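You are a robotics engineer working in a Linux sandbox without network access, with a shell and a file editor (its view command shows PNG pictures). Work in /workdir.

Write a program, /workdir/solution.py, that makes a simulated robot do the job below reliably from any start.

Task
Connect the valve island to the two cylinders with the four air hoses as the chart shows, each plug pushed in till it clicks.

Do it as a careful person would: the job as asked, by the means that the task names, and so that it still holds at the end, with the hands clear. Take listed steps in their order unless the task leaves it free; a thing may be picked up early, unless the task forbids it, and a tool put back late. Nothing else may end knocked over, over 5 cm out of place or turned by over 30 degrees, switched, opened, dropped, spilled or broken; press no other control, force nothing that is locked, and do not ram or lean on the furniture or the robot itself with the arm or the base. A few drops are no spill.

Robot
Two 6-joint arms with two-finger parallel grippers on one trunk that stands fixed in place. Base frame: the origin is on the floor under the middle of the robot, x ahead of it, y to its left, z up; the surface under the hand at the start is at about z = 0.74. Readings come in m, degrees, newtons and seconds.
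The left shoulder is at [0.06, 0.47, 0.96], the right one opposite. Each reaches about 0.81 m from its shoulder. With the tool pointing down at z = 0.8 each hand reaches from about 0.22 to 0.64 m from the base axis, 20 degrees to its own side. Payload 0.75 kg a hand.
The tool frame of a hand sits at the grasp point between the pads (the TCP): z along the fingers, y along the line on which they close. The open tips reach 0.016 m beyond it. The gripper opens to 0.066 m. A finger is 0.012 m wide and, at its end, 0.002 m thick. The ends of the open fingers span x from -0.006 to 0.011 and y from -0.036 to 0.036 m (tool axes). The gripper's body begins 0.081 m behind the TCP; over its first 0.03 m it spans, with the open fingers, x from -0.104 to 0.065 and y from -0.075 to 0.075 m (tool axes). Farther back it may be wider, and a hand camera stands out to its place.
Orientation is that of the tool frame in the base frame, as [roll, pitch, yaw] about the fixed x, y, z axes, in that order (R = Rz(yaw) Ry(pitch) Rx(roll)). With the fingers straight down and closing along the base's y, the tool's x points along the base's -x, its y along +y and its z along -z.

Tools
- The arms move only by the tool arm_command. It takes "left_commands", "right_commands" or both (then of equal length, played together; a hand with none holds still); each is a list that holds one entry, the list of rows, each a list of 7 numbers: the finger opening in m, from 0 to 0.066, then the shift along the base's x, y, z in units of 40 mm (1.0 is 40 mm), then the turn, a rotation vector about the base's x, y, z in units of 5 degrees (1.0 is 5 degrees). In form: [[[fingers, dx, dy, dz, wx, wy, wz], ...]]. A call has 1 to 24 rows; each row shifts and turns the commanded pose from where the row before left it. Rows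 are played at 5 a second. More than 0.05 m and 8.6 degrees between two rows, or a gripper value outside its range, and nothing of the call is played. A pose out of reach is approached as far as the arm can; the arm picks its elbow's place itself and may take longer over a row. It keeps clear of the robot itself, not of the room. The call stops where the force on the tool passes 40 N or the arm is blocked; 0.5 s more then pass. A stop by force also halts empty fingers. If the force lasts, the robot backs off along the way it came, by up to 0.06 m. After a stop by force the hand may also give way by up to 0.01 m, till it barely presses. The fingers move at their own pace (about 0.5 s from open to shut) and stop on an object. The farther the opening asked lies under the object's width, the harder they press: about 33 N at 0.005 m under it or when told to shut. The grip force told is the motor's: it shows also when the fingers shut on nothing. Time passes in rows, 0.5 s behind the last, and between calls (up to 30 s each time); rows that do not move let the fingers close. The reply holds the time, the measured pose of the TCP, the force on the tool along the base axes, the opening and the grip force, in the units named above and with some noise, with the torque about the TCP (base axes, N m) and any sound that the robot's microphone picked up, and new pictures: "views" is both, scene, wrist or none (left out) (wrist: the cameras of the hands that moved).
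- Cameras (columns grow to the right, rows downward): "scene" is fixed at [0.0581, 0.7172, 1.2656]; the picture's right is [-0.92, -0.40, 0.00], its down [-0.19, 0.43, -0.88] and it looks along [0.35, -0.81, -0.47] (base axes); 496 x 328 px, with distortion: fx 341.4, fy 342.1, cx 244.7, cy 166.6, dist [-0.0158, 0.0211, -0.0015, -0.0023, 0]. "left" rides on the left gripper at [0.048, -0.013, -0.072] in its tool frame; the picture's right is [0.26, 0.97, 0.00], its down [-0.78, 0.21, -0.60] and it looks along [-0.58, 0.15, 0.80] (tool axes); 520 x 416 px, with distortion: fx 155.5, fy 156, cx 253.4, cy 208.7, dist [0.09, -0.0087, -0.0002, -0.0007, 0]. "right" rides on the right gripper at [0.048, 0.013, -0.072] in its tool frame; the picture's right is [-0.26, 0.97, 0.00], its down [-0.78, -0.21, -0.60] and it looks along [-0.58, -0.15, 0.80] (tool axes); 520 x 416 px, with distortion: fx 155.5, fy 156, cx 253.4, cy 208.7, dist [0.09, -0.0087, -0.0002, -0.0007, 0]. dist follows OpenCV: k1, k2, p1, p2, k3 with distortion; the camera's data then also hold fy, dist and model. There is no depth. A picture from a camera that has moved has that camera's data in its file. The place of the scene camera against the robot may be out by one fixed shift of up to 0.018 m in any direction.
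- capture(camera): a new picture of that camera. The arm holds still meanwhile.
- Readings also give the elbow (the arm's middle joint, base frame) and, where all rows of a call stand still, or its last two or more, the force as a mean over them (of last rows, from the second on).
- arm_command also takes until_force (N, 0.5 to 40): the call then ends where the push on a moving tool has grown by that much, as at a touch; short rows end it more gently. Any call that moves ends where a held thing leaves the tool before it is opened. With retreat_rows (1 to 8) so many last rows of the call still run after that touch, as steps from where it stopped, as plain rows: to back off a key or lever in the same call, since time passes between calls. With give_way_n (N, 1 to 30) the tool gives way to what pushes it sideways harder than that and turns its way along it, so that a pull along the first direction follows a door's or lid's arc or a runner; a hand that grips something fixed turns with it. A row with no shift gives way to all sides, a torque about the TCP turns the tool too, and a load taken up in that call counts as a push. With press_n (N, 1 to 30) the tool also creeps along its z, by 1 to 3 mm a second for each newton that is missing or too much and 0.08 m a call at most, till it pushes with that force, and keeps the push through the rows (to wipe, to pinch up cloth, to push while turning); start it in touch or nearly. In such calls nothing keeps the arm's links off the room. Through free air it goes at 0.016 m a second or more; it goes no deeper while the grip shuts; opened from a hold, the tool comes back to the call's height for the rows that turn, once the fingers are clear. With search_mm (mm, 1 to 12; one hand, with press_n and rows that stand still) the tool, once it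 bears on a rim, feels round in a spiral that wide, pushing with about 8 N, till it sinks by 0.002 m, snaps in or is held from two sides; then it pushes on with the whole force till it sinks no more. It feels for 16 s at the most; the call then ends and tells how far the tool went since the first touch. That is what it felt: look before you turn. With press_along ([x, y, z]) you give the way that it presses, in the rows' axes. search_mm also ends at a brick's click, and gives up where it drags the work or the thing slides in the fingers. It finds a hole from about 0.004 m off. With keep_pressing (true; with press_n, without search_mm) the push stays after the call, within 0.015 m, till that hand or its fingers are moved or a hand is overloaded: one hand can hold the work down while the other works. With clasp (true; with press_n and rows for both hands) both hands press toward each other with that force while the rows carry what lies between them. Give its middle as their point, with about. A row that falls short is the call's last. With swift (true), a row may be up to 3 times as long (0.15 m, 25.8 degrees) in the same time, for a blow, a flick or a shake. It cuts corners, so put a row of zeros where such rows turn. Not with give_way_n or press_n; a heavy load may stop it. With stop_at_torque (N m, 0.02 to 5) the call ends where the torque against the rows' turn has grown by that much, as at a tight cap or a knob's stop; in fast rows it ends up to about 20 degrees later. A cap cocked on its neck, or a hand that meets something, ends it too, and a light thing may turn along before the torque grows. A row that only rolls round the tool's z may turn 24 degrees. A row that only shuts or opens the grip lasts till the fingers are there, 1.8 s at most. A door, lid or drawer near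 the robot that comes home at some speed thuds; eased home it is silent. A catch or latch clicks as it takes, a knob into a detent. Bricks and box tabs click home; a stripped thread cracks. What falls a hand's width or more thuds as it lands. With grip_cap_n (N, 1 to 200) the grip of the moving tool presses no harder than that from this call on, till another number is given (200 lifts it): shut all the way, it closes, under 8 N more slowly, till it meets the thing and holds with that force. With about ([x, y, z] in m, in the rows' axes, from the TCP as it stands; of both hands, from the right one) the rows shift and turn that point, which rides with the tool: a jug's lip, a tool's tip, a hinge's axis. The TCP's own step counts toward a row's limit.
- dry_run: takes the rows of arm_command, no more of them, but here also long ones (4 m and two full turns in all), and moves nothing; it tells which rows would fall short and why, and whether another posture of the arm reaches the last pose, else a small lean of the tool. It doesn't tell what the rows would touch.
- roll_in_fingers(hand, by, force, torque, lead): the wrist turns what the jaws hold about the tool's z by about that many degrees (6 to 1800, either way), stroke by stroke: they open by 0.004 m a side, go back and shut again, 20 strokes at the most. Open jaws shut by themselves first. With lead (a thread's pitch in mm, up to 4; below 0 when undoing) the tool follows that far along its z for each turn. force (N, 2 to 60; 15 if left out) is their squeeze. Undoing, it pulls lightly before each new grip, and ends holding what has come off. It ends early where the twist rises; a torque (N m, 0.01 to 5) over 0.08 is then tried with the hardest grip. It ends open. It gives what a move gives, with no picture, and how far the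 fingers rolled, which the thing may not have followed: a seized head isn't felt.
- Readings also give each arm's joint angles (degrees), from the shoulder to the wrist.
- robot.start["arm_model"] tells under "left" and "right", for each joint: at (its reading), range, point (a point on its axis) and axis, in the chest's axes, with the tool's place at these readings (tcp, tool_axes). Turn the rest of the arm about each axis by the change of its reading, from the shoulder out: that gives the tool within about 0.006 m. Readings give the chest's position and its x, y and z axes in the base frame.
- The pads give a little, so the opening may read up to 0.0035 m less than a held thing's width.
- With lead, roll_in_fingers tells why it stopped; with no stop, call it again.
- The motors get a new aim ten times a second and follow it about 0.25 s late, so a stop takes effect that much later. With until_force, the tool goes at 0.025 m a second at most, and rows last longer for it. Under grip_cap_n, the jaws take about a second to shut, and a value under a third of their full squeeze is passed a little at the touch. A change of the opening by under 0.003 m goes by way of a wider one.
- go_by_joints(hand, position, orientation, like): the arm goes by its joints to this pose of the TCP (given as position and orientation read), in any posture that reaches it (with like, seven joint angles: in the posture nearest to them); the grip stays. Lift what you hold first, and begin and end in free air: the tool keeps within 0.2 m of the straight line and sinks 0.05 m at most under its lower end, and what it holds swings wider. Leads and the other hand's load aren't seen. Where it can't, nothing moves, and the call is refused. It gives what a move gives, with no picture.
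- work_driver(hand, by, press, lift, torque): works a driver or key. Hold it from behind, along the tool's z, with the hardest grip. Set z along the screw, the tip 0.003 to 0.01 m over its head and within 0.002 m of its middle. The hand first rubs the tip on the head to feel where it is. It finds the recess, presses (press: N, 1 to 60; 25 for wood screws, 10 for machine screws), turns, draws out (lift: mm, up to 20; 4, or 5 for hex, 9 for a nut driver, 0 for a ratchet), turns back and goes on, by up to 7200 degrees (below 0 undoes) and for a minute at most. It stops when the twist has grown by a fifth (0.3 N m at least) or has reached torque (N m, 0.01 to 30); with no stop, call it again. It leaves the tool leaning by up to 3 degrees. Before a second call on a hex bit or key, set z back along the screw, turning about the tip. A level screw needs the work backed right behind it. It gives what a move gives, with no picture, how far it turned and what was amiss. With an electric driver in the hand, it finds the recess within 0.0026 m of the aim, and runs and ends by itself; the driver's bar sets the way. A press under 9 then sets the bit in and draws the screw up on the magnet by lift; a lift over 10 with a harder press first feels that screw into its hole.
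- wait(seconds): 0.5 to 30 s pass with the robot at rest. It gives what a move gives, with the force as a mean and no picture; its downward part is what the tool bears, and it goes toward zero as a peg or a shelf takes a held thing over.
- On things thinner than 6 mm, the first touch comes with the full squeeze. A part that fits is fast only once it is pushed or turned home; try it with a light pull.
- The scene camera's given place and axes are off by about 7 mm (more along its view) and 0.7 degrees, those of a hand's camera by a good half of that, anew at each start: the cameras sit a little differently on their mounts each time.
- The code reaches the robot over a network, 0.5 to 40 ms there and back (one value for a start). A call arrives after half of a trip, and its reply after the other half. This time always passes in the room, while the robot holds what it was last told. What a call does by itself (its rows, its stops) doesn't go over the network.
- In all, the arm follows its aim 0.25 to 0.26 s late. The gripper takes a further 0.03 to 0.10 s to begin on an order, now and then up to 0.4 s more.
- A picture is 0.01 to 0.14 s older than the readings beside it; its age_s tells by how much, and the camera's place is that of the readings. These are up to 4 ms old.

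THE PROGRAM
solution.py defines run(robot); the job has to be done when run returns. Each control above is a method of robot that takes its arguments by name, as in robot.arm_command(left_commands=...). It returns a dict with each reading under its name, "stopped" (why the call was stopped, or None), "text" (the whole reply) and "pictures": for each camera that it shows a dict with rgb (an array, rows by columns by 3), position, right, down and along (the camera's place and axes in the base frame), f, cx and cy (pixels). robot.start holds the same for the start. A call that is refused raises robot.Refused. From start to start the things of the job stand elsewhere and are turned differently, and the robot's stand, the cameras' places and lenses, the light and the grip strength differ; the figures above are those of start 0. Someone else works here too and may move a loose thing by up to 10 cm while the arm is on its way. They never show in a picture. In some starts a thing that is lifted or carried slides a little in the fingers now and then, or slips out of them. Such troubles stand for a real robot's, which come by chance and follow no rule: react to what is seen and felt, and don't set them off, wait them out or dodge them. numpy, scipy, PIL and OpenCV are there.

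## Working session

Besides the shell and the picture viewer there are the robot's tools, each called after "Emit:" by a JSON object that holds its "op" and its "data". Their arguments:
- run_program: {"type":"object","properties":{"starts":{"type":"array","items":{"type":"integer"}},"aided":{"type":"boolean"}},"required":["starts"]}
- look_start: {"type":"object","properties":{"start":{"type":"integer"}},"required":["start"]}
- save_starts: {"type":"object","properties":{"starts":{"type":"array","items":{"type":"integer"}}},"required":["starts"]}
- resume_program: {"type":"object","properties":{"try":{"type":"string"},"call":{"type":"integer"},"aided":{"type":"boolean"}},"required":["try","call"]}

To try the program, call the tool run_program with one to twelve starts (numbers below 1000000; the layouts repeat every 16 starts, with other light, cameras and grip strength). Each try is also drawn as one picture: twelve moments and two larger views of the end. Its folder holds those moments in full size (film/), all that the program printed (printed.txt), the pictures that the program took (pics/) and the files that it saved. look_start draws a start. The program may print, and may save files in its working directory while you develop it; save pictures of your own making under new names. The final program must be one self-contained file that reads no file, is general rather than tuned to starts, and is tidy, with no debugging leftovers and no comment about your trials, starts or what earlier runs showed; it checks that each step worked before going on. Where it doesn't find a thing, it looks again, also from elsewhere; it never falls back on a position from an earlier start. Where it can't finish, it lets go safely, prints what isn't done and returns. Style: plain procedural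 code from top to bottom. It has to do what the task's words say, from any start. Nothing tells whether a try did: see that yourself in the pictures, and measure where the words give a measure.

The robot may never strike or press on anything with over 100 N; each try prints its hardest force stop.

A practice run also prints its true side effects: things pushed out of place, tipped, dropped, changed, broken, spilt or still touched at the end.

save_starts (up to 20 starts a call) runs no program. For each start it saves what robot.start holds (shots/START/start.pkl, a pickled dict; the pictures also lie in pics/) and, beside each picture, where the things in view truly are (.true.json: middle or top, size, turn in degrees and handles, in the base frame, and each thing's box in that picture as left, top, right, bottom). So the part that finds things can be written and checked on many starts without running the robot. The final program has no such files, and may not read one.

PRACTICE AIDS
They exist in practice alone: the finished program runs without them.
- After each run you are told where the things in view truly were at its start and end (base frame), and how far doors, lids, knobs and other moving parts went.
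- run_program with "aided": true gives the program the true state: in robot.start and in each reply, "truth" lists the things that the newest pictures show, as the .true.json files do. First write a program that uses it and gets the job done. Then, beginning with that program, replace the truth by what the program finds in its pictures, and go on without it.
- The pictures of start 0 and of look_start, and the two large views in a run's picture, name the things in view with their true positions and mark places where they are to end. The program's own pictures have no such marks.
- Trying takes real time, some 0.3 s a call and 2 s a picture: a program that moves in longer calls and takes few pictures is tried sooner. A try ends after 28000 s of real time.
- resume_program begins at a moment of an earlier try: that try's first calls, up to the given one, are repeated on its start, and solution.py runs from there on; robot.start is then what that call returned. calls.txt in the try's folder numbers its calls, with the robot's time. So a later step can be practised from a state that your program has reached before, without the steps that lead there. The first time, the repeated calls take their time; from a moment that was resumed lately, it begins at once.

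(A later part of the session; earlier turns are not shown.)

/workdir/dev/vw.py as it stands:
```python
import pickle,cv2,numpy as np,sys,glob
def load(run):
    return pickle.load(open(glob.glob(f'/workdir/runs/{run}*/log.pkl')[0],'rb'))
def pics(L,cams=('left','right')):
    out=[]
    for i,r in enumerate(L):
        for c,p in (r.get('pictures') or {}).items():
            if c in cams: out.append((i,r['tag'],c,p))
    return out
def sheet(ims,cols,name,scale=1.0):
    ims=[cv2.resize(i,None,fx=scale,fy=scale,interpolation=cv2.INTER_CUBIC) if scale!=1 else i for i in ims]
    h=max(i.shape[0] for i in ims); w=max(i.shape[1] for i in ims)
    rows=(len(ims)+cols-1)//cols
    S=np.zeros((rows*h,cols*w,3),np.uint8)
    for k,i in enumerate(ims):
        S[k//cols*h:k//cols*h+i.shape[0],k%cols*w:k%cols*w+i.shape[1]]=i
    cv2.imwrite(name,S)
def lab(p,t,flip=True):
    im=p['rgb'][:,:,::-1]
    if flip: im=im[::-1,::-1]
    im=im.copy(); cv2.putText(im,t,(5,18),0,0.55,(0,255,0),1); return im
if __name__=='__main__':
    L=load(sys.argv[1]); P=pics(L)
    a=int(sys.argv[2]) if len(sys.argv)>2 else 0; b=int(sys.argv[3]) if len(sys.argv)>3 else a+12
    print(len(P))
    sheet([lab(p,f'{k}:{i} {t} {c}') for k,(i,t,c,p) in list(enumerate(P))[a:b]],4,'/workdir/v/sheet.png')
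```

```bash
cd /workdir; cat dev/t28.py; cat dev/t32.py; cat dev/t31.py; cat dev/lay.py; cat dev/sm.py dev/ss.py
```

```text
exec(open('/workdir/dev/T.py').read())
import time
np.set_printoptions(precision=1,suppress=True,linewidth=200,floatmode='fixed',sign=' ')
C=pickle.load(open('/workdir/dev/rig.pkl','rb'))
def prep(c,w):
    v=make_view(w['reply'],c['hand']); v['eye']=w['eye']; hide_fingers(v); middle,frame=c['plug']
    hide(v, np.array([middle + (x * X + radius * HEXAGON) @ frame.T for x, radius in ((-TIP, HEX_FLAT), (HEX_FRONT, HEX_CORNER), (HEX_FRONT, 0.003), (TIP, 0.002))]))
    return v
def fitv(c,v,prior,k,var):
    port=c['port']; names=[n for n in PORT_Y if n not in c['filled']]
    slack,sway=((0.02,0.04),(0.006,var['sway']),(0.003,var['sway2']))[k]
    top=segment((0,PORT_Y[port]-0.016,BLOCK_TOP),(0,PORT_Y[port]+0.016,BLOCK_TOP),var['top'],Z,STEP)
    marks=np.vstack([rig_marks(names),top]+[ring_marks(port,16)]*2)
    fits=[]
    for p in var['pitch'] if k<2 else (0,):
        R=turn(p*DEG*Y); ctr=port_centre(port); st=(ctr+R@(prior[0]-ctr),R@prior[1])
        fits.append(refine_in_rig(v,marks,st,st if var['own'] else prior,[slack/2]*3+[sway]*3,(5,3,2,1.5)))
    if k==0: fits.append(search_rig(v,marks,prior,slack))
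    return max(fits,key=lambda f:np.nansum(f[1]))
def replay(c,var):
    pose=None
    for k,w in enumerate(c['views']):
        v=w.setdefault('v',None) or prep(c,w); w['v']=v
        if k==0: prior=w['now']
        else:
            old=c['views'][k-1]['fit']; prior=(w['now'][0]+pose[0]-old[0], pose[1]@old[1].T@w['now'][1])
        pose,sup=fitv(c,v,prior,k,var)
    m,f=c['plug']; place,axes=pose
    return (place+axes@(m+TIP*f[:,0])-c['c']-TIP*c['ax'])/MM, turn_between(read_pose(w['reply'],c['hand'])[1],axes)/DEG, pose, np.nansum(sup)
if __name__=='__main__':
    VS=[dict(top=0,sway=.008,sway2=.008,pitch=(0,),own=0),dict(top=10,sway=.03,sway2=.015,pitch=(0,),own=0),dict(top=10,sway=.02,sway2=.015,pitch=(0,-2.5,2.5),own=1)]
    for k,c in enumerate(C):
        if abs(PORT_Y[c['port']])<0.1 and k%4: continue
        print('%2d %2d %s %-10s'%(k,c['s'],c['hand'][0],c['port']),' | '.join('%s %s %d'%(r[0],r[1],r[3]) for r in (replay(c,v) for v in VS)))
exec(open('/workdir/dev/T.py').read())
np.set_printoptions(precision=1,suppress=True,linewidth=200,floatmode='fixed',sign=' ')
C=pickle.load(open('/workdir/dev/held.pkl','rb'))
from multiprocessing import Pool
def work(k):
    c=C[k]; v=c['view']; colour=c['old']['colour']; tilt=(19 if k<42 else 15)*DEG
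    if c['prior'][0]=='g': middle=c['prior'][1]; heading=np.array([-np.cos(tilt),0,np.sin(tilt)])
    else: middle=c['prior'][1][0]*[1,0,1]; heading=unit(c['prior'][1][1][:,0]*[1,0,1])
    level=np.c_[heading,Y,np.cross(heading,Y)]; out=[]
    sight=unit((middle-v['eye'])*[1,0,1])
    for dz,along,pitch,roll in lattice([0,-0.002,0.003,0.006],[0,-0.004,0.004],np.array([0,-7,7,-14,14])*DEG,[0,30*DEG]):
        prior=middle+along*heading+dz*sight,level@turn(pitch*Y)@turn(roll*X)
        f=fit_plug(v,colour,prior,prior,[0.004,0.0003,0.001,0.1,0.12,0.015],(4,3,2,1.5,1.5))
        m,fr=f['pose']; place,axes=c['fit']
        tip=place+axes@(m+TIP*fr[:,0]); true=c['c']+TIP*np.array([np.sqrt(1-c['ax'][2]**2),0,c['ax'][2]])
        out.append([dz/MM,f['boot'],f['metal'],f['tip'],(m-middle)@level[:,2]/MM,np.degrees(np.arcsin(fr[2,0])-np.arcsin(heading[2])),*((tip-true)/MM)[::2],(m-middle)@heading/MM])
    return np.array(out)
if __name__=='__main__':
    with Pool(2) as p: R=p.map(work,range(len(C)))
    pickle.dump(R,open('/workdir/dev/heldfits.pkl','wb'))
__name__='x'
exec(open('/workdir/dev/t28.py').read())
for k in (7,8,9,10,11,12,13,28,46):
    c=C[k]; port=c['port']; names=[n for n in PORT_Y if n not in c['filled']]
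    top=segment((0,PORT_Y[port]-0.016,BLOCK_TOP),(0,PORT_Y[port]+0.016,BLOCK_TOP),16,Z,DARK)
    marks=np.vstack([rig_marks(names),top]+[ring_marks(port,16)]*2)
    for j in (1,2):
        w=c['views'][j]; v=prep(c,w); prior=w['fit']; m,f=c['plug']; out=[]
        for p in (-4,-2,0,2,4):
            R=turn(p*DEG*Y); ctr=port_centre(port); st=(ctr+R@(prior[0]-ctr),R@prior[1])
            line=unit(ctr-st[0]-st[1]@v['eye']); st=(st[0]+line*p*0.002,st[1])
            pose,sup=refine_in_rig(v,marks,st,st,[0.004]*3+[0.015]*3,(5,3,2,1.5))
            ref=c['views'][2]['fit']; d=pose[1]@prior[1].T; fin=(pose[0]+ref[0]-prior[0],d@ref[1]); err=(fin[0]+fin[1]@(m+TIP*f[:,0])-c['c']-TIP*c['ax'])/MM; out.append('%s %.1f %.1f(%.1f)'%(err[::2],turn_between(read_pose(w['reply'],c['hand'])[1],pose[1])[1]/DEG,np.nansum(sup),np.nansum(sup[-48:-32])))
        print(k,j,' '.join(out))
import json,glob,pickle,numpy as np,cv2
ims=[]
for s in range(16):
    th={}
    for cam in ('scene','left','right'):
        T=json.load(open(f'/workdir/shots/{s}/pics/000_{cam}.true.json'))['things']
        if len(T)>len(th): th=T
    ch=[t for t in th if 'chart' in t['name']]
    st=pickle.load(open(f'/workdir/shots/{s}/start.pkl','rb'))
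    out=[];cur=None
    for t in th:
        if t['name'].endswith(' hose'): out.append([t['name'][0],t['centre']])
        elif t['name']=='hose plug': out[-1].append((t['centre'],t['yaw']+90))
    c=ch[0]['centre'] if ch else [0,0]
    ox=0.465 if c[0]<0.76 else 0.515; oy=c[1]+0.072
    print('%2d'%s,'chart',np.round(c[:2],2),' | '.join(o[0]+' '+' '.join('(%4d %4d y%4d)'%((p[0]-ox)*1000,p[1]*1000,(y+180)%360-180) for p,y in sorted(o[2:],key=lambda q:-q[0][1])) for o in out))
# sm.py run start lo hi [tags] [box] [scale] [cols]
exec(open('/workdir/dev/T.py').read())
a=sys.argv[1:]+[None]*8; L=log(a[0],a[1]); box=eval(a[5]) if a[5] else None
sheet([draw(i,m,v,box,float(a[6] or 1),a[8]) for i,m,v in marked(L,a[4].split(',') if a[4] and a[4]!='all' else None,int(a[2]),int(a[3]))],int(a[7] or 3),'/workdir/v/a.png')
# ss.py run start[,start..] [filter] [cols]: scene snapshots
import sys,glob,cv2,numpy as np
sys.path.insert(0,'/workdir/dev')
from vw import sheet
a=sys.argv[1:]+['','']
ims=[]
for s in a[1].split(','):
    for f in sorted(glob.glob(f'/workdir/runs/{a[0]}_start{s}/s_*.png')):
        if any(k in f.split('/')[-1] for k in a[2].split(',')):
            im=cv2.imread(f)[60:,40:400]; im=(255*(im/255.)**0.75).astype(np.uint8)
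            cv2.putText(im,s+' '+f.split('/')[-1][2:-4],(4,14),0,.45,(0,255,255),1); ims.append(im)
sheet(ims,int(a[3] or 4),'/workdir/v/b.png')
```

```bash
cd /workdir; cut -c1-200 runs/020_start1/trace.txt | grep -v sees | head -220
```

```text
[1] left eye [ 41.6 -14.8 -74.8] rig [-140.9  185.   194.7] 0.997 4.84
[1] right eye [ 48.8  11.6 -75.6] rig [-138.  -159.7  196.4] 0.995 6.13
[4] right take yellow [-194.5 -246.1    8.2] -86.7 room [30. 30.]
[10]   down [0.1 0.4 1.5] F[-5 -6 18] lean 0
[12]   grasped [-1.1  0.  11.3] off [-0.1  0.6  1.8] 0.0166
[15]   drawn 0.41 y(-215 175 7.6 y95 q2.2 m0.8) [array([30., 30.])]
[22] left take yellow [-213.3  170.7    7. ] 93.5 room [30. 30.]
[26]   down [-0.3  0.9 -3.2] F[-4  7  6] lean 8
[28]   grasped [ 0.1 -0.  12.9] off [-0.3  0.8 -3.1] 0.0163
[31] left held [-0.2  0.1 12.4] tilt 20.0 yaw 1.0 roll -9 boot 0.86 metal 0.88 tip 1.69 w 16.3 clear 6.61
[31]  try 1B 0 0 roll -0
[32]   rig [ 1.9 -1.2  1.7] [-0.4  0.  -0.9] edge 0.997 ring 0 all [103, 134]
[34]   rig [ 1.8  0.5 -0.4] [-0.1 -0.   0.3] edge 0.997 ring 0.43 all [80]
[36]   rig [-0.3 -0.4 -0.1] [-0.1 -0.  -0.1] edge 0.996 ring 0.43 all [94]
[36]   seen [-7.8  0.1 -0.2] TRUE [458.   0.   0.] yaw 0 pitch 0
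[38]   ready [-4.2 -0.3 -0.2]
[39]    touch [ 2.2 -0.1 -0.3]
[40]    push 5 [ 4.2  0.1 -0.1] F[-12   9   2] 0.0163 False
[41]    push 8 [7.  0.3 0.1] F[-13   7   1] 0.0163 False
[42]    push 12 [8.7 0.4 0.5] F[-21  11   2] 0.0163 False
[43]    push 15 [13.1  0.5  0.9] F[-20   8   0] 0.0161 True
[43] RESULT 1B
[50] left take blue [-160.6  323.3    7.1] 90.2 room [30. 30.]
[56]   down [ 0.2 -0.5  0.1] F[-2  0 19] lean 0
[58]   grasped [-1.9  0.  11.5] off [ 0.5 -1.2  0.5] 0.0165
[61]   drawn 0.41 b(-149 -163 8.2 y-84 q2.7 m0.8) [array([30., 30.])]
[68] right take blue [-151.6 -172.     8.2] -85.7 room [30. 30.]
[74]   down [1.1 1.  5. ] F[-10 -10  21] lean 0
[76]   grasped [-2.2 -0.  11.6] off [1.1 1.6 5.2] 0.0166
[79] right held [ 2.7 -0.1  9.3] tilt 19.2 yaw -1.0 roll 1 boot 0.90 metal 0.85 tip 1.17 w 16.6 clear 2.9
[79]  try 2A 0 0 roll 0
[80]   rig [-0.2 -3.4 -4.1] [-0.4 -0.6 -0.6] edge 0.981 ring 0 all [145, 155]
[82]   rig [-0.2  0.1 -0.1] [-0.1  0.   0.1] edge 0.961 ring 0.657 all [102]
[84]   rig [ 0.2 -0.5 -0.1] [-0.1  0.1 -0.1] edge 0.957 ring 0.547 all [124]
[84]   seen [-7.2  0.2  0.5] TRUE [459.   0.   1.] yaw 0 pitch 0
[86]   ready [-4.6  0.5  0.2]
[87]    touch [ 1.4  0.1 -0.4]
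[88]    push 5 [ 3.1  0.1 -0.6] F[-12  -9   0] 0.0166 False
[89]    push 8 [ 6.8  0.1 -0.5] F[-8  0 -2] 0.0166 False
[90]    push 12 [ 8.5  0.2 -0.7] F[-21  -9  -3] 0.0166 False
[91]    push 15 [ 9.7  0.5 -1. ] F[-24 -12  -1] 0.0166 False
[92]    push 18 [13.5  0.7 -0.9] F[-25 -10   0] 0.0166 True
[92] RESULT 2A
[99]   drawn 0.41 y(-111 -194 8.2 y-92 q2.8 m0.9) [array([30., 30.])]
[100] right take yellow [-114.4 -202.     8.1] -93.4 room [30. 30.]
[105]   down [0.6 0.4 1.2] F[-8 -6 15] lean 0
[107]   grasped [-1.  -0.  11.2] off [0.5 0.3 1.5] 0.0165
[110] right held [-0.7 -0.  10.8] tilt 19.5 yaw -0.6 roll 1 boot 0.87 metal 0.73 tip 1.43 w 16.6 clear 6.57
[110]  try 2B 0 0 roll 0
[111]   rig [ 0.1 -2.7 -3.8] [-0.5 -0.4 -0.4] edge 0.966 ring 0 all [165, 164]
[114]   rig [-0.4  0.  -0.5] [0.  0.1 0.2] edge 0.96 ring 0.598 all [122]
[117]   rig [-0.  -0.3  0.5] [-0.1 -0.  -0.1] edge 0.959 ring 0.432 all [111]
[117]   seen [-7.1  0.1  0.9] TRUE [459.   0.   1.] yaw 0 pitch 0
[119]   ready [-3.7 -0.4 -0. ]
[120]    touch [ 1.3  0.3 -0.1]
[121]    push 5 [ 3.5  0.4 -0.2] F[-10  -5   0] 0.0166 False
[122]    push 8 [ 6.7  0.3 -0. ] F[-13  -5  -3] 0.0165 False
[123]    push 12 [ 8.7  0.8 -0.3] F[-22  -9  -2] 0.0165 False
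[124]    push 15 [13.2  0.7 -0.2] F[-23  -6  -3] 0.0165 True
[124] RESULT 2B
[131] right take blue [ -37.1 -382.9    7.6] -85.5 room [30. 30.]
[135]   down [ 0.4 -0.2  2.2] F[-12  -2  22] lean 11
[137]   grasped [-0.7 -0.  14.2] off [0.  0.  2.5] 0.0163
[140]   drawn 0.41 b(-58 177 7.6 y89 q2.7 m0.8) [array([30., 30.])]
[147] left take blue [-54.1 171.5   7.6] 88.5 room [30. 30.]
[151]   down [ 1.1 -0.8 -0.3] F[-3  2  7] lean -0
[153]   grasped [-2.1  0.  11.7] off [ 1.  -1.6 -0.5] 0.0166
[156] left held [-1.2  0.1 10.9] tilt 17.6 yaw 0.2 roll 0 boot 0.91 metal 0.79 tip 1.58 w 16.5 clear 5.71
[156]  try 1A 0 0 roll -0
[157]   rig [ 1.4 -1.9  1.4] [-0.4 -0.4 -0.6] edge 0.953 ring 0 all [110, 108]
[159]   rig [1.  0.2 0.9] [ 0.  -0.2  0.6] edge 0.919 ring 0.492 all [74]
[162]   rig [-0.1 -0.   0. ] [ 0.  -0.2  0. ] edge 0.941 ring 0.489 all [82]
[162]   seen [-7.5 -0.3  0.2] TRUE [459.   0.   1.] yaw 0 pitch 0
[163]   ready [-5.1 -0.   0.2]
[164]    touch [1.1 0.5 0.1]
[165]    push 5 [3.4 0.6 0.3] F[-12   7   0] 0.0165 False
[166]    push 8 [6.7 0.5 0.4] F[-12   5   0] 0.0165 False
[167]    push 12 [8.  0.4 0.3] F[-20   9   1] 0.0165 False
[168]    push 15 [12.4  0.8  0.9] F[-22   6  -2] 0.0166 True
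[168] RESULT 1A
[175] left take blue [-193.7  434.2    7.9] 82.6 room [30. 30.]
[179]   down [ 0.1 -0.9  0.2] F[-10   2  35] lean 0
[181]   grasped [-1.6  0.  11.5] off [-0.1 -1.1  0.5] 0.0164
[184] left held [ 1.   0.  10.7] tilt 20.9 yaw 1.0 roll 7 boot 0.95 metal 0.81 tip 1.38 w 16.4 clear 4.8
[184]  try GATE OUT 0 0 roll -0
[185]   rig [2.9 0.2 0.3] [-0.3 -1.5  0.9] edge 0.957 ring 0 all [50, 106]
[188]   rig [1.1 0.8 1.5] [-0.  -0.2  0.3] edge 0.997 ring 0.433 all [85]
[194]   rig [ 0.1 -0.1 -0.1] [ 0.  -0.1  0. ] edge 0.997 ring 0.432 all [86]
[194]   seen [-6.6 -1.9  1.4] TRUE [459.  -2.   2.] yaw 0 pitch 0
[196]   ready [-4.1 -0.2 -0.6]
[197]    touch [ 0.9  0.4 -0.5]
[198]    push 5 [ 3.2  0.2 -0.4] F[-9  4  1] 0.0164 False
[199]    push 8 [ 6.2  0.3 -0.3] F[-11   3  -1] 0.0164 False
[200]    push 12 [ 8.4  0.8 -0. ] F[-18   5   0] 0.0163 False
[201]    push 15 [13.1  0.9  0.1] F[-19   4  -1] 0.0163 True
[201] RESULT GATE OUT
[208] right take blue [-113.5 -422.9    7.8] -85.3 room [30. 30.]
[213]   down [ 1.1 -0.5  2.2] F[-12  -1  28] lean 0
[215]   grasped [ 0.2 -0.  10.8] off [ 1.5 -0.6  2.6] 0.0146
[218] right held [ 0.4 -0.2 10.1] tilt 18.1 yaw -0.9 roll 30 boot 0.94 metal 0.77 tip 1.40 w 14.6 clear 4.38
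[218]  try PUSHER OUT 0 0 roll 0
[219]   rig [ 0.3 -3.7 -4. ] [-0.8 -0.   0.1] edge 0.944 ring 0 all [111, 114]
[222]   rig [-0.3  0.8 -0.4] [0.  0.3 0.2] edge 0.964 ring 0.646 all [107]
[226]   rig [ 0.3 -0.1  0.7] [0.  0.1 0. ] edge 0.993 ring 0.434 all [107]
[226]   seen [-7.  -0.5  1.5] TRUE [457.  -1.   3.] yaw 0 pitch 0
[231]   ready [-3.8 -0.5 -0.4]
[232]    touch [ 2.2 -0.9 -0.5]
[233]    push 5 [ 4.6 -0.1 -1. ] F[-7 -2 -1] 0.0146 False
[234]    push 8 [ 8.   0.2 -0.6] F[-9 -1 -2] 0.0146 False
[235]    push 12 [ 9.7  0.3 -1.3] F[-16  -2  -2] 0.0146 False
[236]    push 15 [11.2  0.4 -1. ] F[-25  -6   0] 0.0146 False
[237]    push 18 [15.3  0.7 -1.2] F[-25  -2  -4] 0.0146 True
[237] RESULT PUSHER OUT
[244] right take yellow [-220.9 -354.9    8.3] -63.9 room [30. 30.]
[249] stopped: stopped in row 6 (right hand): the force on the tool passed its limit at 41 N (the readings are from after the stop); the commanded pose is now the measured one
[249]   down [ 0.3 -0.3  4.7] F[-2  0  5] lean -7
[251]   grasped [-0.4 -0.  12.9] off [2.6 0.8 3.6] 0.0165
[254] right held [ 1.6 -0.2 10.5] tilt 13.4 yaw 0.2 roll 3 boot 0.93 metal 0.71 tip 1.51 w 16.5 clear -0.575
[254] FAILED the plug sat badly in the fingers
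[269] right take yellow [-189.  -365.4    8.1] -66.9 room [30. 30.]
[273] stopped: stopped in row 6 (right hand): the force on the tool passed its limit at 41 N (the readings are from after the stop); the commanded pose is now the measured one
[273]   down [0.5 0.8 5.3] F[ 4  2 -4] lean 0
[275]   grasped [-0.9 -0.  11.2] off [-0.1  0.3  5.7] 0.0146
[278] right held [ 2.7 -0.   9.6] tilt 17.3 yaw -0.8 roll 28 boot 0.90 metal 0.72 tip 1.20 w 14.6 clear 1.33
[278]  try PUSHER IN 0 0 roll 0
[279]   rig [-8.3 -7.1  0.2] [ 0.2 -1.6  1.6] edge 0.953 ring 0 all [27, 54]
[283]   rig [ 3.3  2.4 -1.9] [-0.1 -0.1  0.2] edge 0.997 ring 0.707 all [75]
[287]   rig [0.3 0.1 0.3] [ 0.1 -0.  -0. ] edge 0.988 ring 0.514 all [65]
[287]   seen [-7.1  0.1 -0.2] TRUE [463.   -1.8  -2.8] yaw -2 pitch -2
[292]   ready [-5.   1.1 -0.9]
[293]    touch [-4.7  0.8 -3.1]
[294]    push 5 [-4.7  0.5 -3.1] F[-2  4 -7] 0.0146 False
[295]    push 8 [-4.5  0.1 -2.4] F[-10   2  -8] 0.0146 False
[298] right held [ 3.  -0.   9.4] tilt 16.8 yaw -0.5 roll 29 boot 0.92 metal 0.78 tip 1.58 w 14.6 clear 0.634
[298]  try PUSHER IN 0 0.8 roll 0
[299]   rig [-1.6 -1.5 -0.4] [-0.6 -0.1 -0.7] edge 0.961 ring 0 all [55, 53]
[303]   rig [ 1.4  1.4 -0.7] [0.1 0.  0.3] edge 0.997 ring 0.635 all [68]
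[309]   rig [ 0.6 -0.   0.7] [0.1 0.  0. ] edge 0.998 ring 0.466 all [62]
[309]   seen [-8.2 -1.6 -2.2] TRUE [462.   -3.8  -4.3] yaw -2 pitch -3
[314]   ready [-3.8  1.2  0.5]
[315]    touch [-4.9 -2.7 -3.6]
[316]    push 5 [-4.9 -2.7 -2.1] F[ 2  3 -6] 0.0144 False
[317]    push 8 [-4.8 -2.7 -1.8] F[-7  1 -7] 0.0144 False
[320] right held [ 3.1 -0.   9.2] tilt 16.8 yaw -0.1 roll 30 boot 0.93 metal 0.78 tip 1.53 w 14.6 clear 0.49
[320] FAILED the plug sat badly in the fingers
[337] right take yellow [-184.5 -373.     7.8] -67.4 room [30. 30.]
[345] stopped: stopped in row 6 (right hand): the force on the tool passed its limit at 46 N (the readings are from after the stop); the commanded pose is now the measured one
[345]   down [-2.6 -1.5  3.1] F[-2  1  7] lean 0
[347]   grasped [ 0.8  0.  10.6] off [-2.9 -2.7  3.5] 0.0146
[350] right held [ 3.4 -0.1  9. ] tilt 18.4 yaw -0.8 roll 29 boot 0.89 metal 0.82 tip 1.45 w 14.4 clear 1.44
[350]  try PUSHER IN 0 0 roll 0
[351]   rig [-6.3 -6.7  0.2] [ 0.  -0.8  1.4] edge 0.975 ring 0 all [25, 58]
[355]   rig [ 3.1  2.9 -2.8] [-0.2 -0.1  0.1] edge 0.996 ring 0.752 all [75]
[359]   rig [-0.1 -0.3  0. ] [-0.  -0.  -0.1] edge 0.997 ring 0.404 all [60]
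[359]   seen [-7.5 -1.1 -0.6] TRUE [461.   -1.   -0.6] yaw 0 pitch 1
[364]   ready [-3.2 -0.1  1.3]
[365]    touch [ 0.2  0.7 -0.7]
[366]    push 5 [ 1.2  0.8 -0.7] F[-9  0  2] 0.0146 False
[367]    push 8 [ 3.3  0.8 -0.5] F[-11  -1  -1] 0.0146 False
[368]    push 12 [ 5.   0.9 -0.7] F[-14  -1  -2] 0.0146 False
[369]    push 15 [ 6.4  0.9 -0.8] F[-20  -2   0] 0.0146 False
[370]    push 18 [ 9.1  1.  -1. ] F[-27  -2  -2] 0.0146 False
[371] stopped: stopped in row 3 (right hand): the force on the tool passed its limit at 40 N (the readings are from after the stop); the commanded pose is now the measured one
[371]    push 20 [ 8.7  0.7 -0.8] F[-4 -1  3] 0.0144 False
[374] right held [ 3.7 -0.1  8.7] tilt 19.6 yaw 0.0 roll 30 boot 0.93 metal 0.88 tip 1.45 w 14.6 clear 1.71
[374]  try PUSHER IN 0 0.8 roll 0
[375]   rig [-3.5 -1.3  0. ] [-0.  -1.1 -0.2] edge 0.951 ring 0 all [56, 56]
[379]   rig [1.2 1.8 0.2] [ 0.1 -0.1  0.2] edge 0.996 ring 0.582 all [68]
[381]   rig [ 0.3 -0.4  0.5] [ 0.1 -0.   0. ] edge 0.995 ring 0.484 all [64]
[381]   seen [-8.5  0.3 -0.4] TRUE [461.9  -2.3  -2.3] yaw -3 pitch -3
[386]   ready [-2.5  0.8  1.3]
[387]    touch [1.7 1.  1.1]
[388]    push 5 [3.1 1.3 1.1] F[-17  -3   6] 0.0146 False
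[389]    push 8 [4.  1.5 0.9] F[-21  -3   8] 0.0146 False
[390]    push 12 [7.1 1.3 0.9] F[-20  -1   2] 0.0146 True
[390] RESULT PUSHER IN
[398] left take yellow [-64.  404.2   7.9] 65.3 room [30. 30.]
[402]   down [-0.2 -0.8  0.6] F[-12   1  23] lean 0
[404]   grasped [-1.8  0.  11.5] off [-0.5 -1.1  0.8] 0.0165
[407] left held [-0.   0.  10.5] tilt 20.8 yaw 1.3 roll 5 boot 0.82 metal 0.72 tip 1.46 w 16.5 clear 5.74
[407]  try GATE IN 0 0 roll -0
[408]   rig [5.1 2.7 1.3] [ 1.8 -2.1  3.5] edge 0.953 ring 0 all [24, 44]
[414]   rig [ 2.3 -2.9  1.1] [-0.2 -0.   0.1] edge 0.995 ring 0.607 all [63]
[420]   rig [ 0.1 -0.2 -0.4] [ 0.  0. -0.] edge 0.996 ring 0.553 all [63]
[420]   seen [-10.   -0.5  -3.3] TRUE [454.   -0.8  -2.7] yaw -2 pitch 3
[425]   ready [-4.6 -0.1 -2.1]
[426]    touch [ 1.2 -0.5 -0.7]
[427]    push 5 [3.6 0.5 0. ] F[-7  2  0] 0.0146 False
[428]    push 8 [5.5 0.5 0.2] F[-10   2   2] 0.0146 False
[429]    push 12 [8.5 1.1 0.4] F[-12   1   1] 0.0146 False
[430]    push 15 [10.   1.3  0.2] F[-20   3   1] 0.0146 False
[431]    push 18 [11.1  1.8  0.4] F[-24   3   2] 0.0146 False
[432]    push 20 [15.   1.6  0.4] F[-27   3   2] 0.0146 True
[432] RESULT GATE IN
```

```bash
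cd /workdir; python dev/lay.py; for s in 2 5 8; do echo "== $s"; grep -E "take|drawn|RESULT|FAILED" runs/020_start$s/trace.txt | cut -c1-130 | sed 's/  */ /g' | head -34; done
```

```text
 0 chart [0.73 0.06] b ( -47  232 y  90) ( -48 -348 y -90) | y (-141  318 y 110) (-243 -194 y-137) | b (-179  190 y 111) ( -95 -377 y -99) | y ( -81  274 y  76) (-205 -285 y -87)
 1 chart [ 0.73 -0.07] b ( -55  190 y  85) ( -33 -388 y -85) | y ( -71  372 y  85) (-108 -206 y -94) | b (-163  313 y  92) (-145 -266 y -88) | y (-227  330 y  94) (-188 -249 y -86)
 2 chart [0 0] b ( -43  371 y 108) (   3 -205 y -89) | y (  10  479 y  87) ( -55  -97 y -96) | b (-105  362 y  91) (-100 -218 y -89) | y (-134  268 y  86) (-174 -310 y -94)
 3 chart [0 0] b ( -24  432 y  91) ( -22 -149 y -90) | y ( -32  325 y  90) ( -33 -255 y -90) | b (-117  386 y  90) ( -90 -193 y -87) | y ( -60  439 y  80) (-170 -130 y-107)
 4 chart [0 0] b ( -39  382 y  90) ( -43 -198 y -90) | y (-128  362 y  89) (-228 -194 y-123) | b ( -91  246 y  93) ( -56 -333 y -87) | y (-184  265 y  97) ( -98 -309 y -82)
 5 chart [0 0] b ( -18  263 y  84) ( -14 -316 y -90) | y (   6  337 y  99) ( -94 -221 y-114) | b (-113  330 y  90) (-116 -250 y -91) | y (-165  407 y  93) (-135 -172 y -87)
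 6 chart [0 0] b ( -37  263 y  90) ( -34 -317 y -90) | y ( -98  365 y  88) (-123 -214 y -93) | b (-151  210 y  91) (-137 -370 y -89) | y (-221  389 y  89) (-228 -191 y -91)
 7 chart [0 0] b ( -25  364 y  83) (  10 -210 y -91) | y (  20  283 y  81) ( -42 -291 y -91) | b ( -38  389 y  77) (-113 -184 y -90) | y (-123  472 y  87) (-177 -106 y -95)
 8 chart [ 0.75 -0.05] b ( -88  348 y 100) ( -41 -228 y -91) | y ( -53  372 y  90) (-156 -196 y-107) | b (-148  412 y  96) ( -81 -164 y -81) | y (-234  311 y  93) (-200 -268 y -87)
 9 chart [0 0] b (  35  268 y  91) ( -72 -300 y-101) | y (  13  444 y  83) ( -82 -127 y -91) | b ( -23  337 y  85) ( -24 -241 y -90) | y (-165  387 y  92) (-147 -193 y -88)
10 chart [0 0] b ( -21  240 y  90) ( -16 -340 y -90) | y (  13  464 y  91) (  20 -116 y -89) | b (-203  289 y 123) ( -94 -267 y -88) | y ( -98  381 y  84) (-154 -197 y -95)
11 chart [0 0] b ( -21  122 y  91) (  10 -457 y -86) | y ( -66  252 y  92) ( -50 -327 y -88) | b ( -41  347 y  91) ( -33 -233 y -89) | y (-158  306 y  87) (-187 -273 y -93)
12 chart [ 0.73 -0.05] b ( -66  290 y  93) ( -31 -289 y -87) | y (-185  199 y 103) ( -66 -366 y -74) | b (-160  296 y 109) ( -93 -277 y -94) | y (-231  310 y  93) (-202 -270 y -87)
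13 chart [0 0] b ( -62  219 y 114) (   8 -352 y -87) | y (  -6  329 y  88) ( -38 -251 y -92) | b (-136  191 y 100) ( -35 -380 y -80) | y (-162  275 y  91) (-154 -305 y -89)
14 chart [0 0] b ( -31  137 y  87) ( -92 -440 y -93) | y ( -46  256 y  85) (-123 -317 y -88) | b ( -94  121 y  84) ( -54 -456 y -89) | y (-202  170 y  92) (-187 -410 y -88)
15 chart [ 0.75 -0.1 ] b ( -66  201 y  90) ( -63 -380 y -90) | y ( -66  362 y  84) (-128 -214 y -96) | b (-183  207 y  90) (-183 -373 y -89) | y (-227  383 y  89) ( -31 -127 y -42)
== 2
[5] right take yellow [-232.5 -363.9 8.1] -92.8 room [30. 30.]
[18] drawn 0.41 y(-190 159 8.0 y87 q2.6 m0.7) [array([30., 30.])]
[25] left take yellow [-195.5 171.4 8.4] 88.9 room [30. 30.]
[52] RESULT 1B
[59] left take blue [-159.2 307.1 8.3] 90.5 room [30. 30.]
[69] drawn 0.41 b(-159 -168 7.8 y-86 q2.8 m0.8) [array([30., 30.])]
[76] right take blue [-157.1 -168.2 8.3] -86.1 room [30. 30.]
[101] RESULT 2A
[108] left take yellow [-39. 422.7 7.6] 87.5 room [30. 30.]
[118] drawn 0.41 y(-114 -159 7.7 y-96 q2.7 m0.8) [array([30., 30.])]
[125] right take yellow [-113.5 -161.5 8.1] -99.3 room [30. 30.]
[152] RESULT 2B
[159] right take blue [ -55.5 -264.8 8.4] -90.4 room [30. 30.]
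[168] drawn 0.41 b(-111 159 8.1 y95 q2.5 m0.6) [array([30. , 9.7])]
[170] drawn 0.44 b(-120 130 8.1 y94 q2.3 m0.6) [array([30. , 9.4])]
[172] drawn 0.47 b(-129 101 8.0 y95 q2.3 m0.6) [array([30. , 11.2])]
[179] left take blue [-134.2 110.1 8. ] 96.7 room [30. 11.1]
[189] FAILED the plug sat badly in the fingers
[203] drawn 0.41 b(-124 125 7.8 y79 q2.2 m0.4) [array([27.4, 30. ])]
[205] left take blue [-131.5 149.8 8. ] 80.2 room [27.4 30. ]
[207] FAILED a plug was no longer where it had been seen
[215] drawn 0.41 b(-127 126 7.7 y79 q2.4 m0.4) [array([26.6, 30. ])]
[217] left take blue [-131.3 149.4 8.1] 79.7 room [27.8 30. ]
[227] FAILED the plug sat badly in the fingers
[243] drawn 0.41 b(-124 135 8.0 y64 q2.6 m0.6) [array([30., 30.])]
[244] left take blue [-126.9 147.1 8.7] 65.2 room [30. 30.]
[273] RESULT 1A
[280] left take blue [-201.1 415.4 8.3] 85.5 room [30. 30.]
[289] FAILED the fingers missed the plug
== 5
[3] right take yellow [-188.5 -219.9 8.4] -87.3 room [16.6 30. ]
[12] drawn 0.41 y(-212 156 7.8 y89 q2.3 m0.4) [array([30., 30.])]
[19] left take yellow [-213.6 165.6 7.7] 89.6 room [30. 30.]
[127] FAILED the plug did not go into 1B
[143] drawn 0.41 y(-185 148 7.8 y89 q2.4 m0.6) [array([30. , 19.1])]
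[144] left take yellow [-187.1 164.6 8.2] 89.5 room [30. 19.4]
[170] RESULT 1B
[178] left take blue [-169.9 280.3 8.5] 93.1 room [30. 30.]
[189] drawn 0.41 b(-164 -158 8.1 y-87 q2.7 m0.8) [array([30., 30.])]
[196] right take blue [-169.5 -168.2 7.9] -88.4 room [30. 30.]
[221] RESULT 2A
[228] left take yellow [-50.1 286.5 8. ] 100 room [30. 30.]
[239] drawn 0.41 y(-93 -157 8.0 y-95 q2.8 m0.8) [array([26.7, 30. ])]
[246] right take yellow [ -97.5 -162.2 8.3] -94.3 room [25.2 30. ]
[275] RESULT 2B
[282] right take blue [ -61.6 -350.9 7.9] -77.5 room [30. 30.]
[298] drawn 0.41 b(-142 153 7.8 y77 q2.0 m0.5) [array([ 9.8, 30. ])]
[306] drawn 0.44 b(-155 118 7.9 y71 q2.1 m0.4) [array([12.1, 30. ])]
[313] left take blue [-153.6 130.2 8. ] 73.5 room [10.6 30. ]
[323] FAILED the plug sat badly in the fingers
[339] drawn 0.41 b(-154 141 7.9 y71 q2.4 m0.6) [array([16.8, 30. ])]
[340] left take blue [-153.1 151.4 8.2] 69.4 room [16.9 30. ]
[366] RESULT 1A
[373] left take blue [-204.5 398.1 7.5] 78 room [30. 30.]
[383] FAILED the plug sat badly in the fingers
[398] left take blue [-191.3 408.5 7.7] 84.1 room [30. 30.]
[422] FAILED the plug sat badly in the fingers
== 8
[3] right take yellow [-205.9 -323.3 8.2] -85.9 room [30. 30.]
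[12] drawn 0.41 y(-226 169 7.7 y96 q2.4 m0.7) [array([30., 30.])]
[19] left take yellow [-230.5 170. 7.7] 95.9 room [30. 30.]
[29] FAILED the plug sat badly in the fingers
[45] drawn 0.41 y(-184 175 7.6 y96 q2.2 m0.4) [array([30., 30.])]
[46] left take yellow [-190.6 172.8 7.4] 89.3 room [30. 30.]
[54] FAILED the plug slipped out of the fingers
[64] drawn 0.41 y(-186 178 7.7 y88 q2.5 m0.7) [array([30., 30.])]
[65] left take yellow [-190.1 180.1 7.3] 87.5 room [30. 30.]
[87] RESULT 1B
[94] left take blue [-140.9 366.9 7.4] 95.5 room [30. 30.]
[105] drawn 0.41 b(-97 -169 7.6 y-78 q2.5 m0.6) [array([30., 30.])]
[112] right take blue [ -93.5 -174.1 8. ] -77.7 room [30. 30.]
[121] FAILED the plug slipped out of the fingers
[132] left take blue [-83.9 300.3 7.2] 99.2 room [30. 26.8]
[144] drawn 0.41 b(-53 -154 7.7 y-77 q2.5 m0.7) b(-84 -96 7.6 y-63 q2.3 m0.6) [array([30., 30.]), array([13.8, 30. ])]
[151] right take blue [-67.5 -99.8 8. ] -61.7 room [15.1 30. ]
[177] RESULT 2A
[184] left take yellow [-47.9 324.9 7.3] 89.2 room [30. 30.]
[194] drawn 0.41 y(-131 -178 7.6 y-95 q2.5 m0.7) [array([30., 30.])]
[201] right take yellow [-128.9 -179.9 8.3] -94.5 room [30. 30.]
[244] RESULT 2B
[251] right take blue [ -36.2 -153.1 8.1] -67.6 room [30. 30.]
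[260] drawn 0.41 b(-138 176 7.7 y99 q2.5 m0.6) [array([30. , 8.9])]
[262] drawn 0.44 b(-147 141 7.8 y101 q2.4 m0.6) [array([30. , 10.3])]
[264] drawn 0.47 b(-154 110 7.8 y102 q2.5 m0.7) [array([24. , 10.7])]
[271] left take blue [-160. 113.1 8.1] 103 room [23.7 10.4]
[343] FAILED the plug sat badly in the fingers
```

```bash
cd /workdir; python dev/ss.py 020 1,2,5,8 _2B,_1A 4; cat dev/T.py
```

```text
import sys,glob,pickle,os
sys.path.insert(0,'/workdir/dev')
from vw import sheet
for f in sorted(glob.glob('/workdir/src/[a-z]_*.py')): exec(compile(''.join(l if not l.rstrip().endswith('#DBG') else '\n' for l in open(f)),f,'exec'))
np.set_printoptions(precision=2,suppress=True,linewidth=200)
def log(run,s=None):
    g=sorted(glob.glob(f'/workdir/runs/{run}_start{"*" if s is None else s}/log.pkl'))[0]; return pickle.load(open(g,'rb'))
def survey(s): return log('01[45]',s)
def show(view,marks=None,sup=None,box=None,s=2,g=0.7,text='',pts=None):
    im=view['lens']['rgb'][::-1,::-1,::-1]; H,W=im.shape[:2]
    x0,y0,x1,y1=box or (0,0,W,H)
    im=(255*(im[y0:y1,x0:x1]/255.)**g).astype(np.uint8)
    im=cv2.resize(im,None,fx=s,fy=s,interpolation=cv2.INTER_CUBIC)
    def P(p): return (int(round(((W-1-p[0]-x0+.5)*s-.5)*16)),int(round(((H-1-p[1]-y0+.5)*s-.5)*16)))
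    if marks is not None:
        for i,p in enumerate(project(view,marks[:,:3])):
            c=(0,255,0) if sup is None else (255,0,255) if np.isnan(sup[i]) else (0,int(255*min(1,sup[i]*1.5)),int(255*(1-sup[i])))
            cv2.circle(im,P(p),16 if s<3 else 20,c,-1,cv2.LINE_AA,4)
    if pts is not None:
        for p in pts: cv2.circle(im,P(p),64,(0,0,255),1,cv2.LINE_AA,4)
    cv2.putText(im,text,(4,14),0,.45,(0,255,255),1); return im
def marked(L,tags=None,lo=0,hi=9999):
    for i,r in enumerate(L):
        for m in r.get('marks',[]):
            if (tags is None or m['tag'] in tags) and lo<=i<=hi:
                v=make_view(r,m['hand']); v['eye']=m['eye']; hide_fingers(v); yield i,m,v
def draw(i,m,v,box=None,s=1,bare=False):
    if 'marks' in m: mk,su=m['marks'],m['support']
    elif 'support' in m: mk,su=seen_from(RIG_MARKS,*m['pose']),m['support']
    else: mk=su=None
    return show(v,None if bare else mk,su,box=box,s=s,text=f"{i} {m['tag']} {m['hand']}")

class FakeRobot: pass
def fake(L,i=0):
    r=FakeRobot(); r.start=L[0]; c=new_cell(r); c['reply']=L[i]; return c
```

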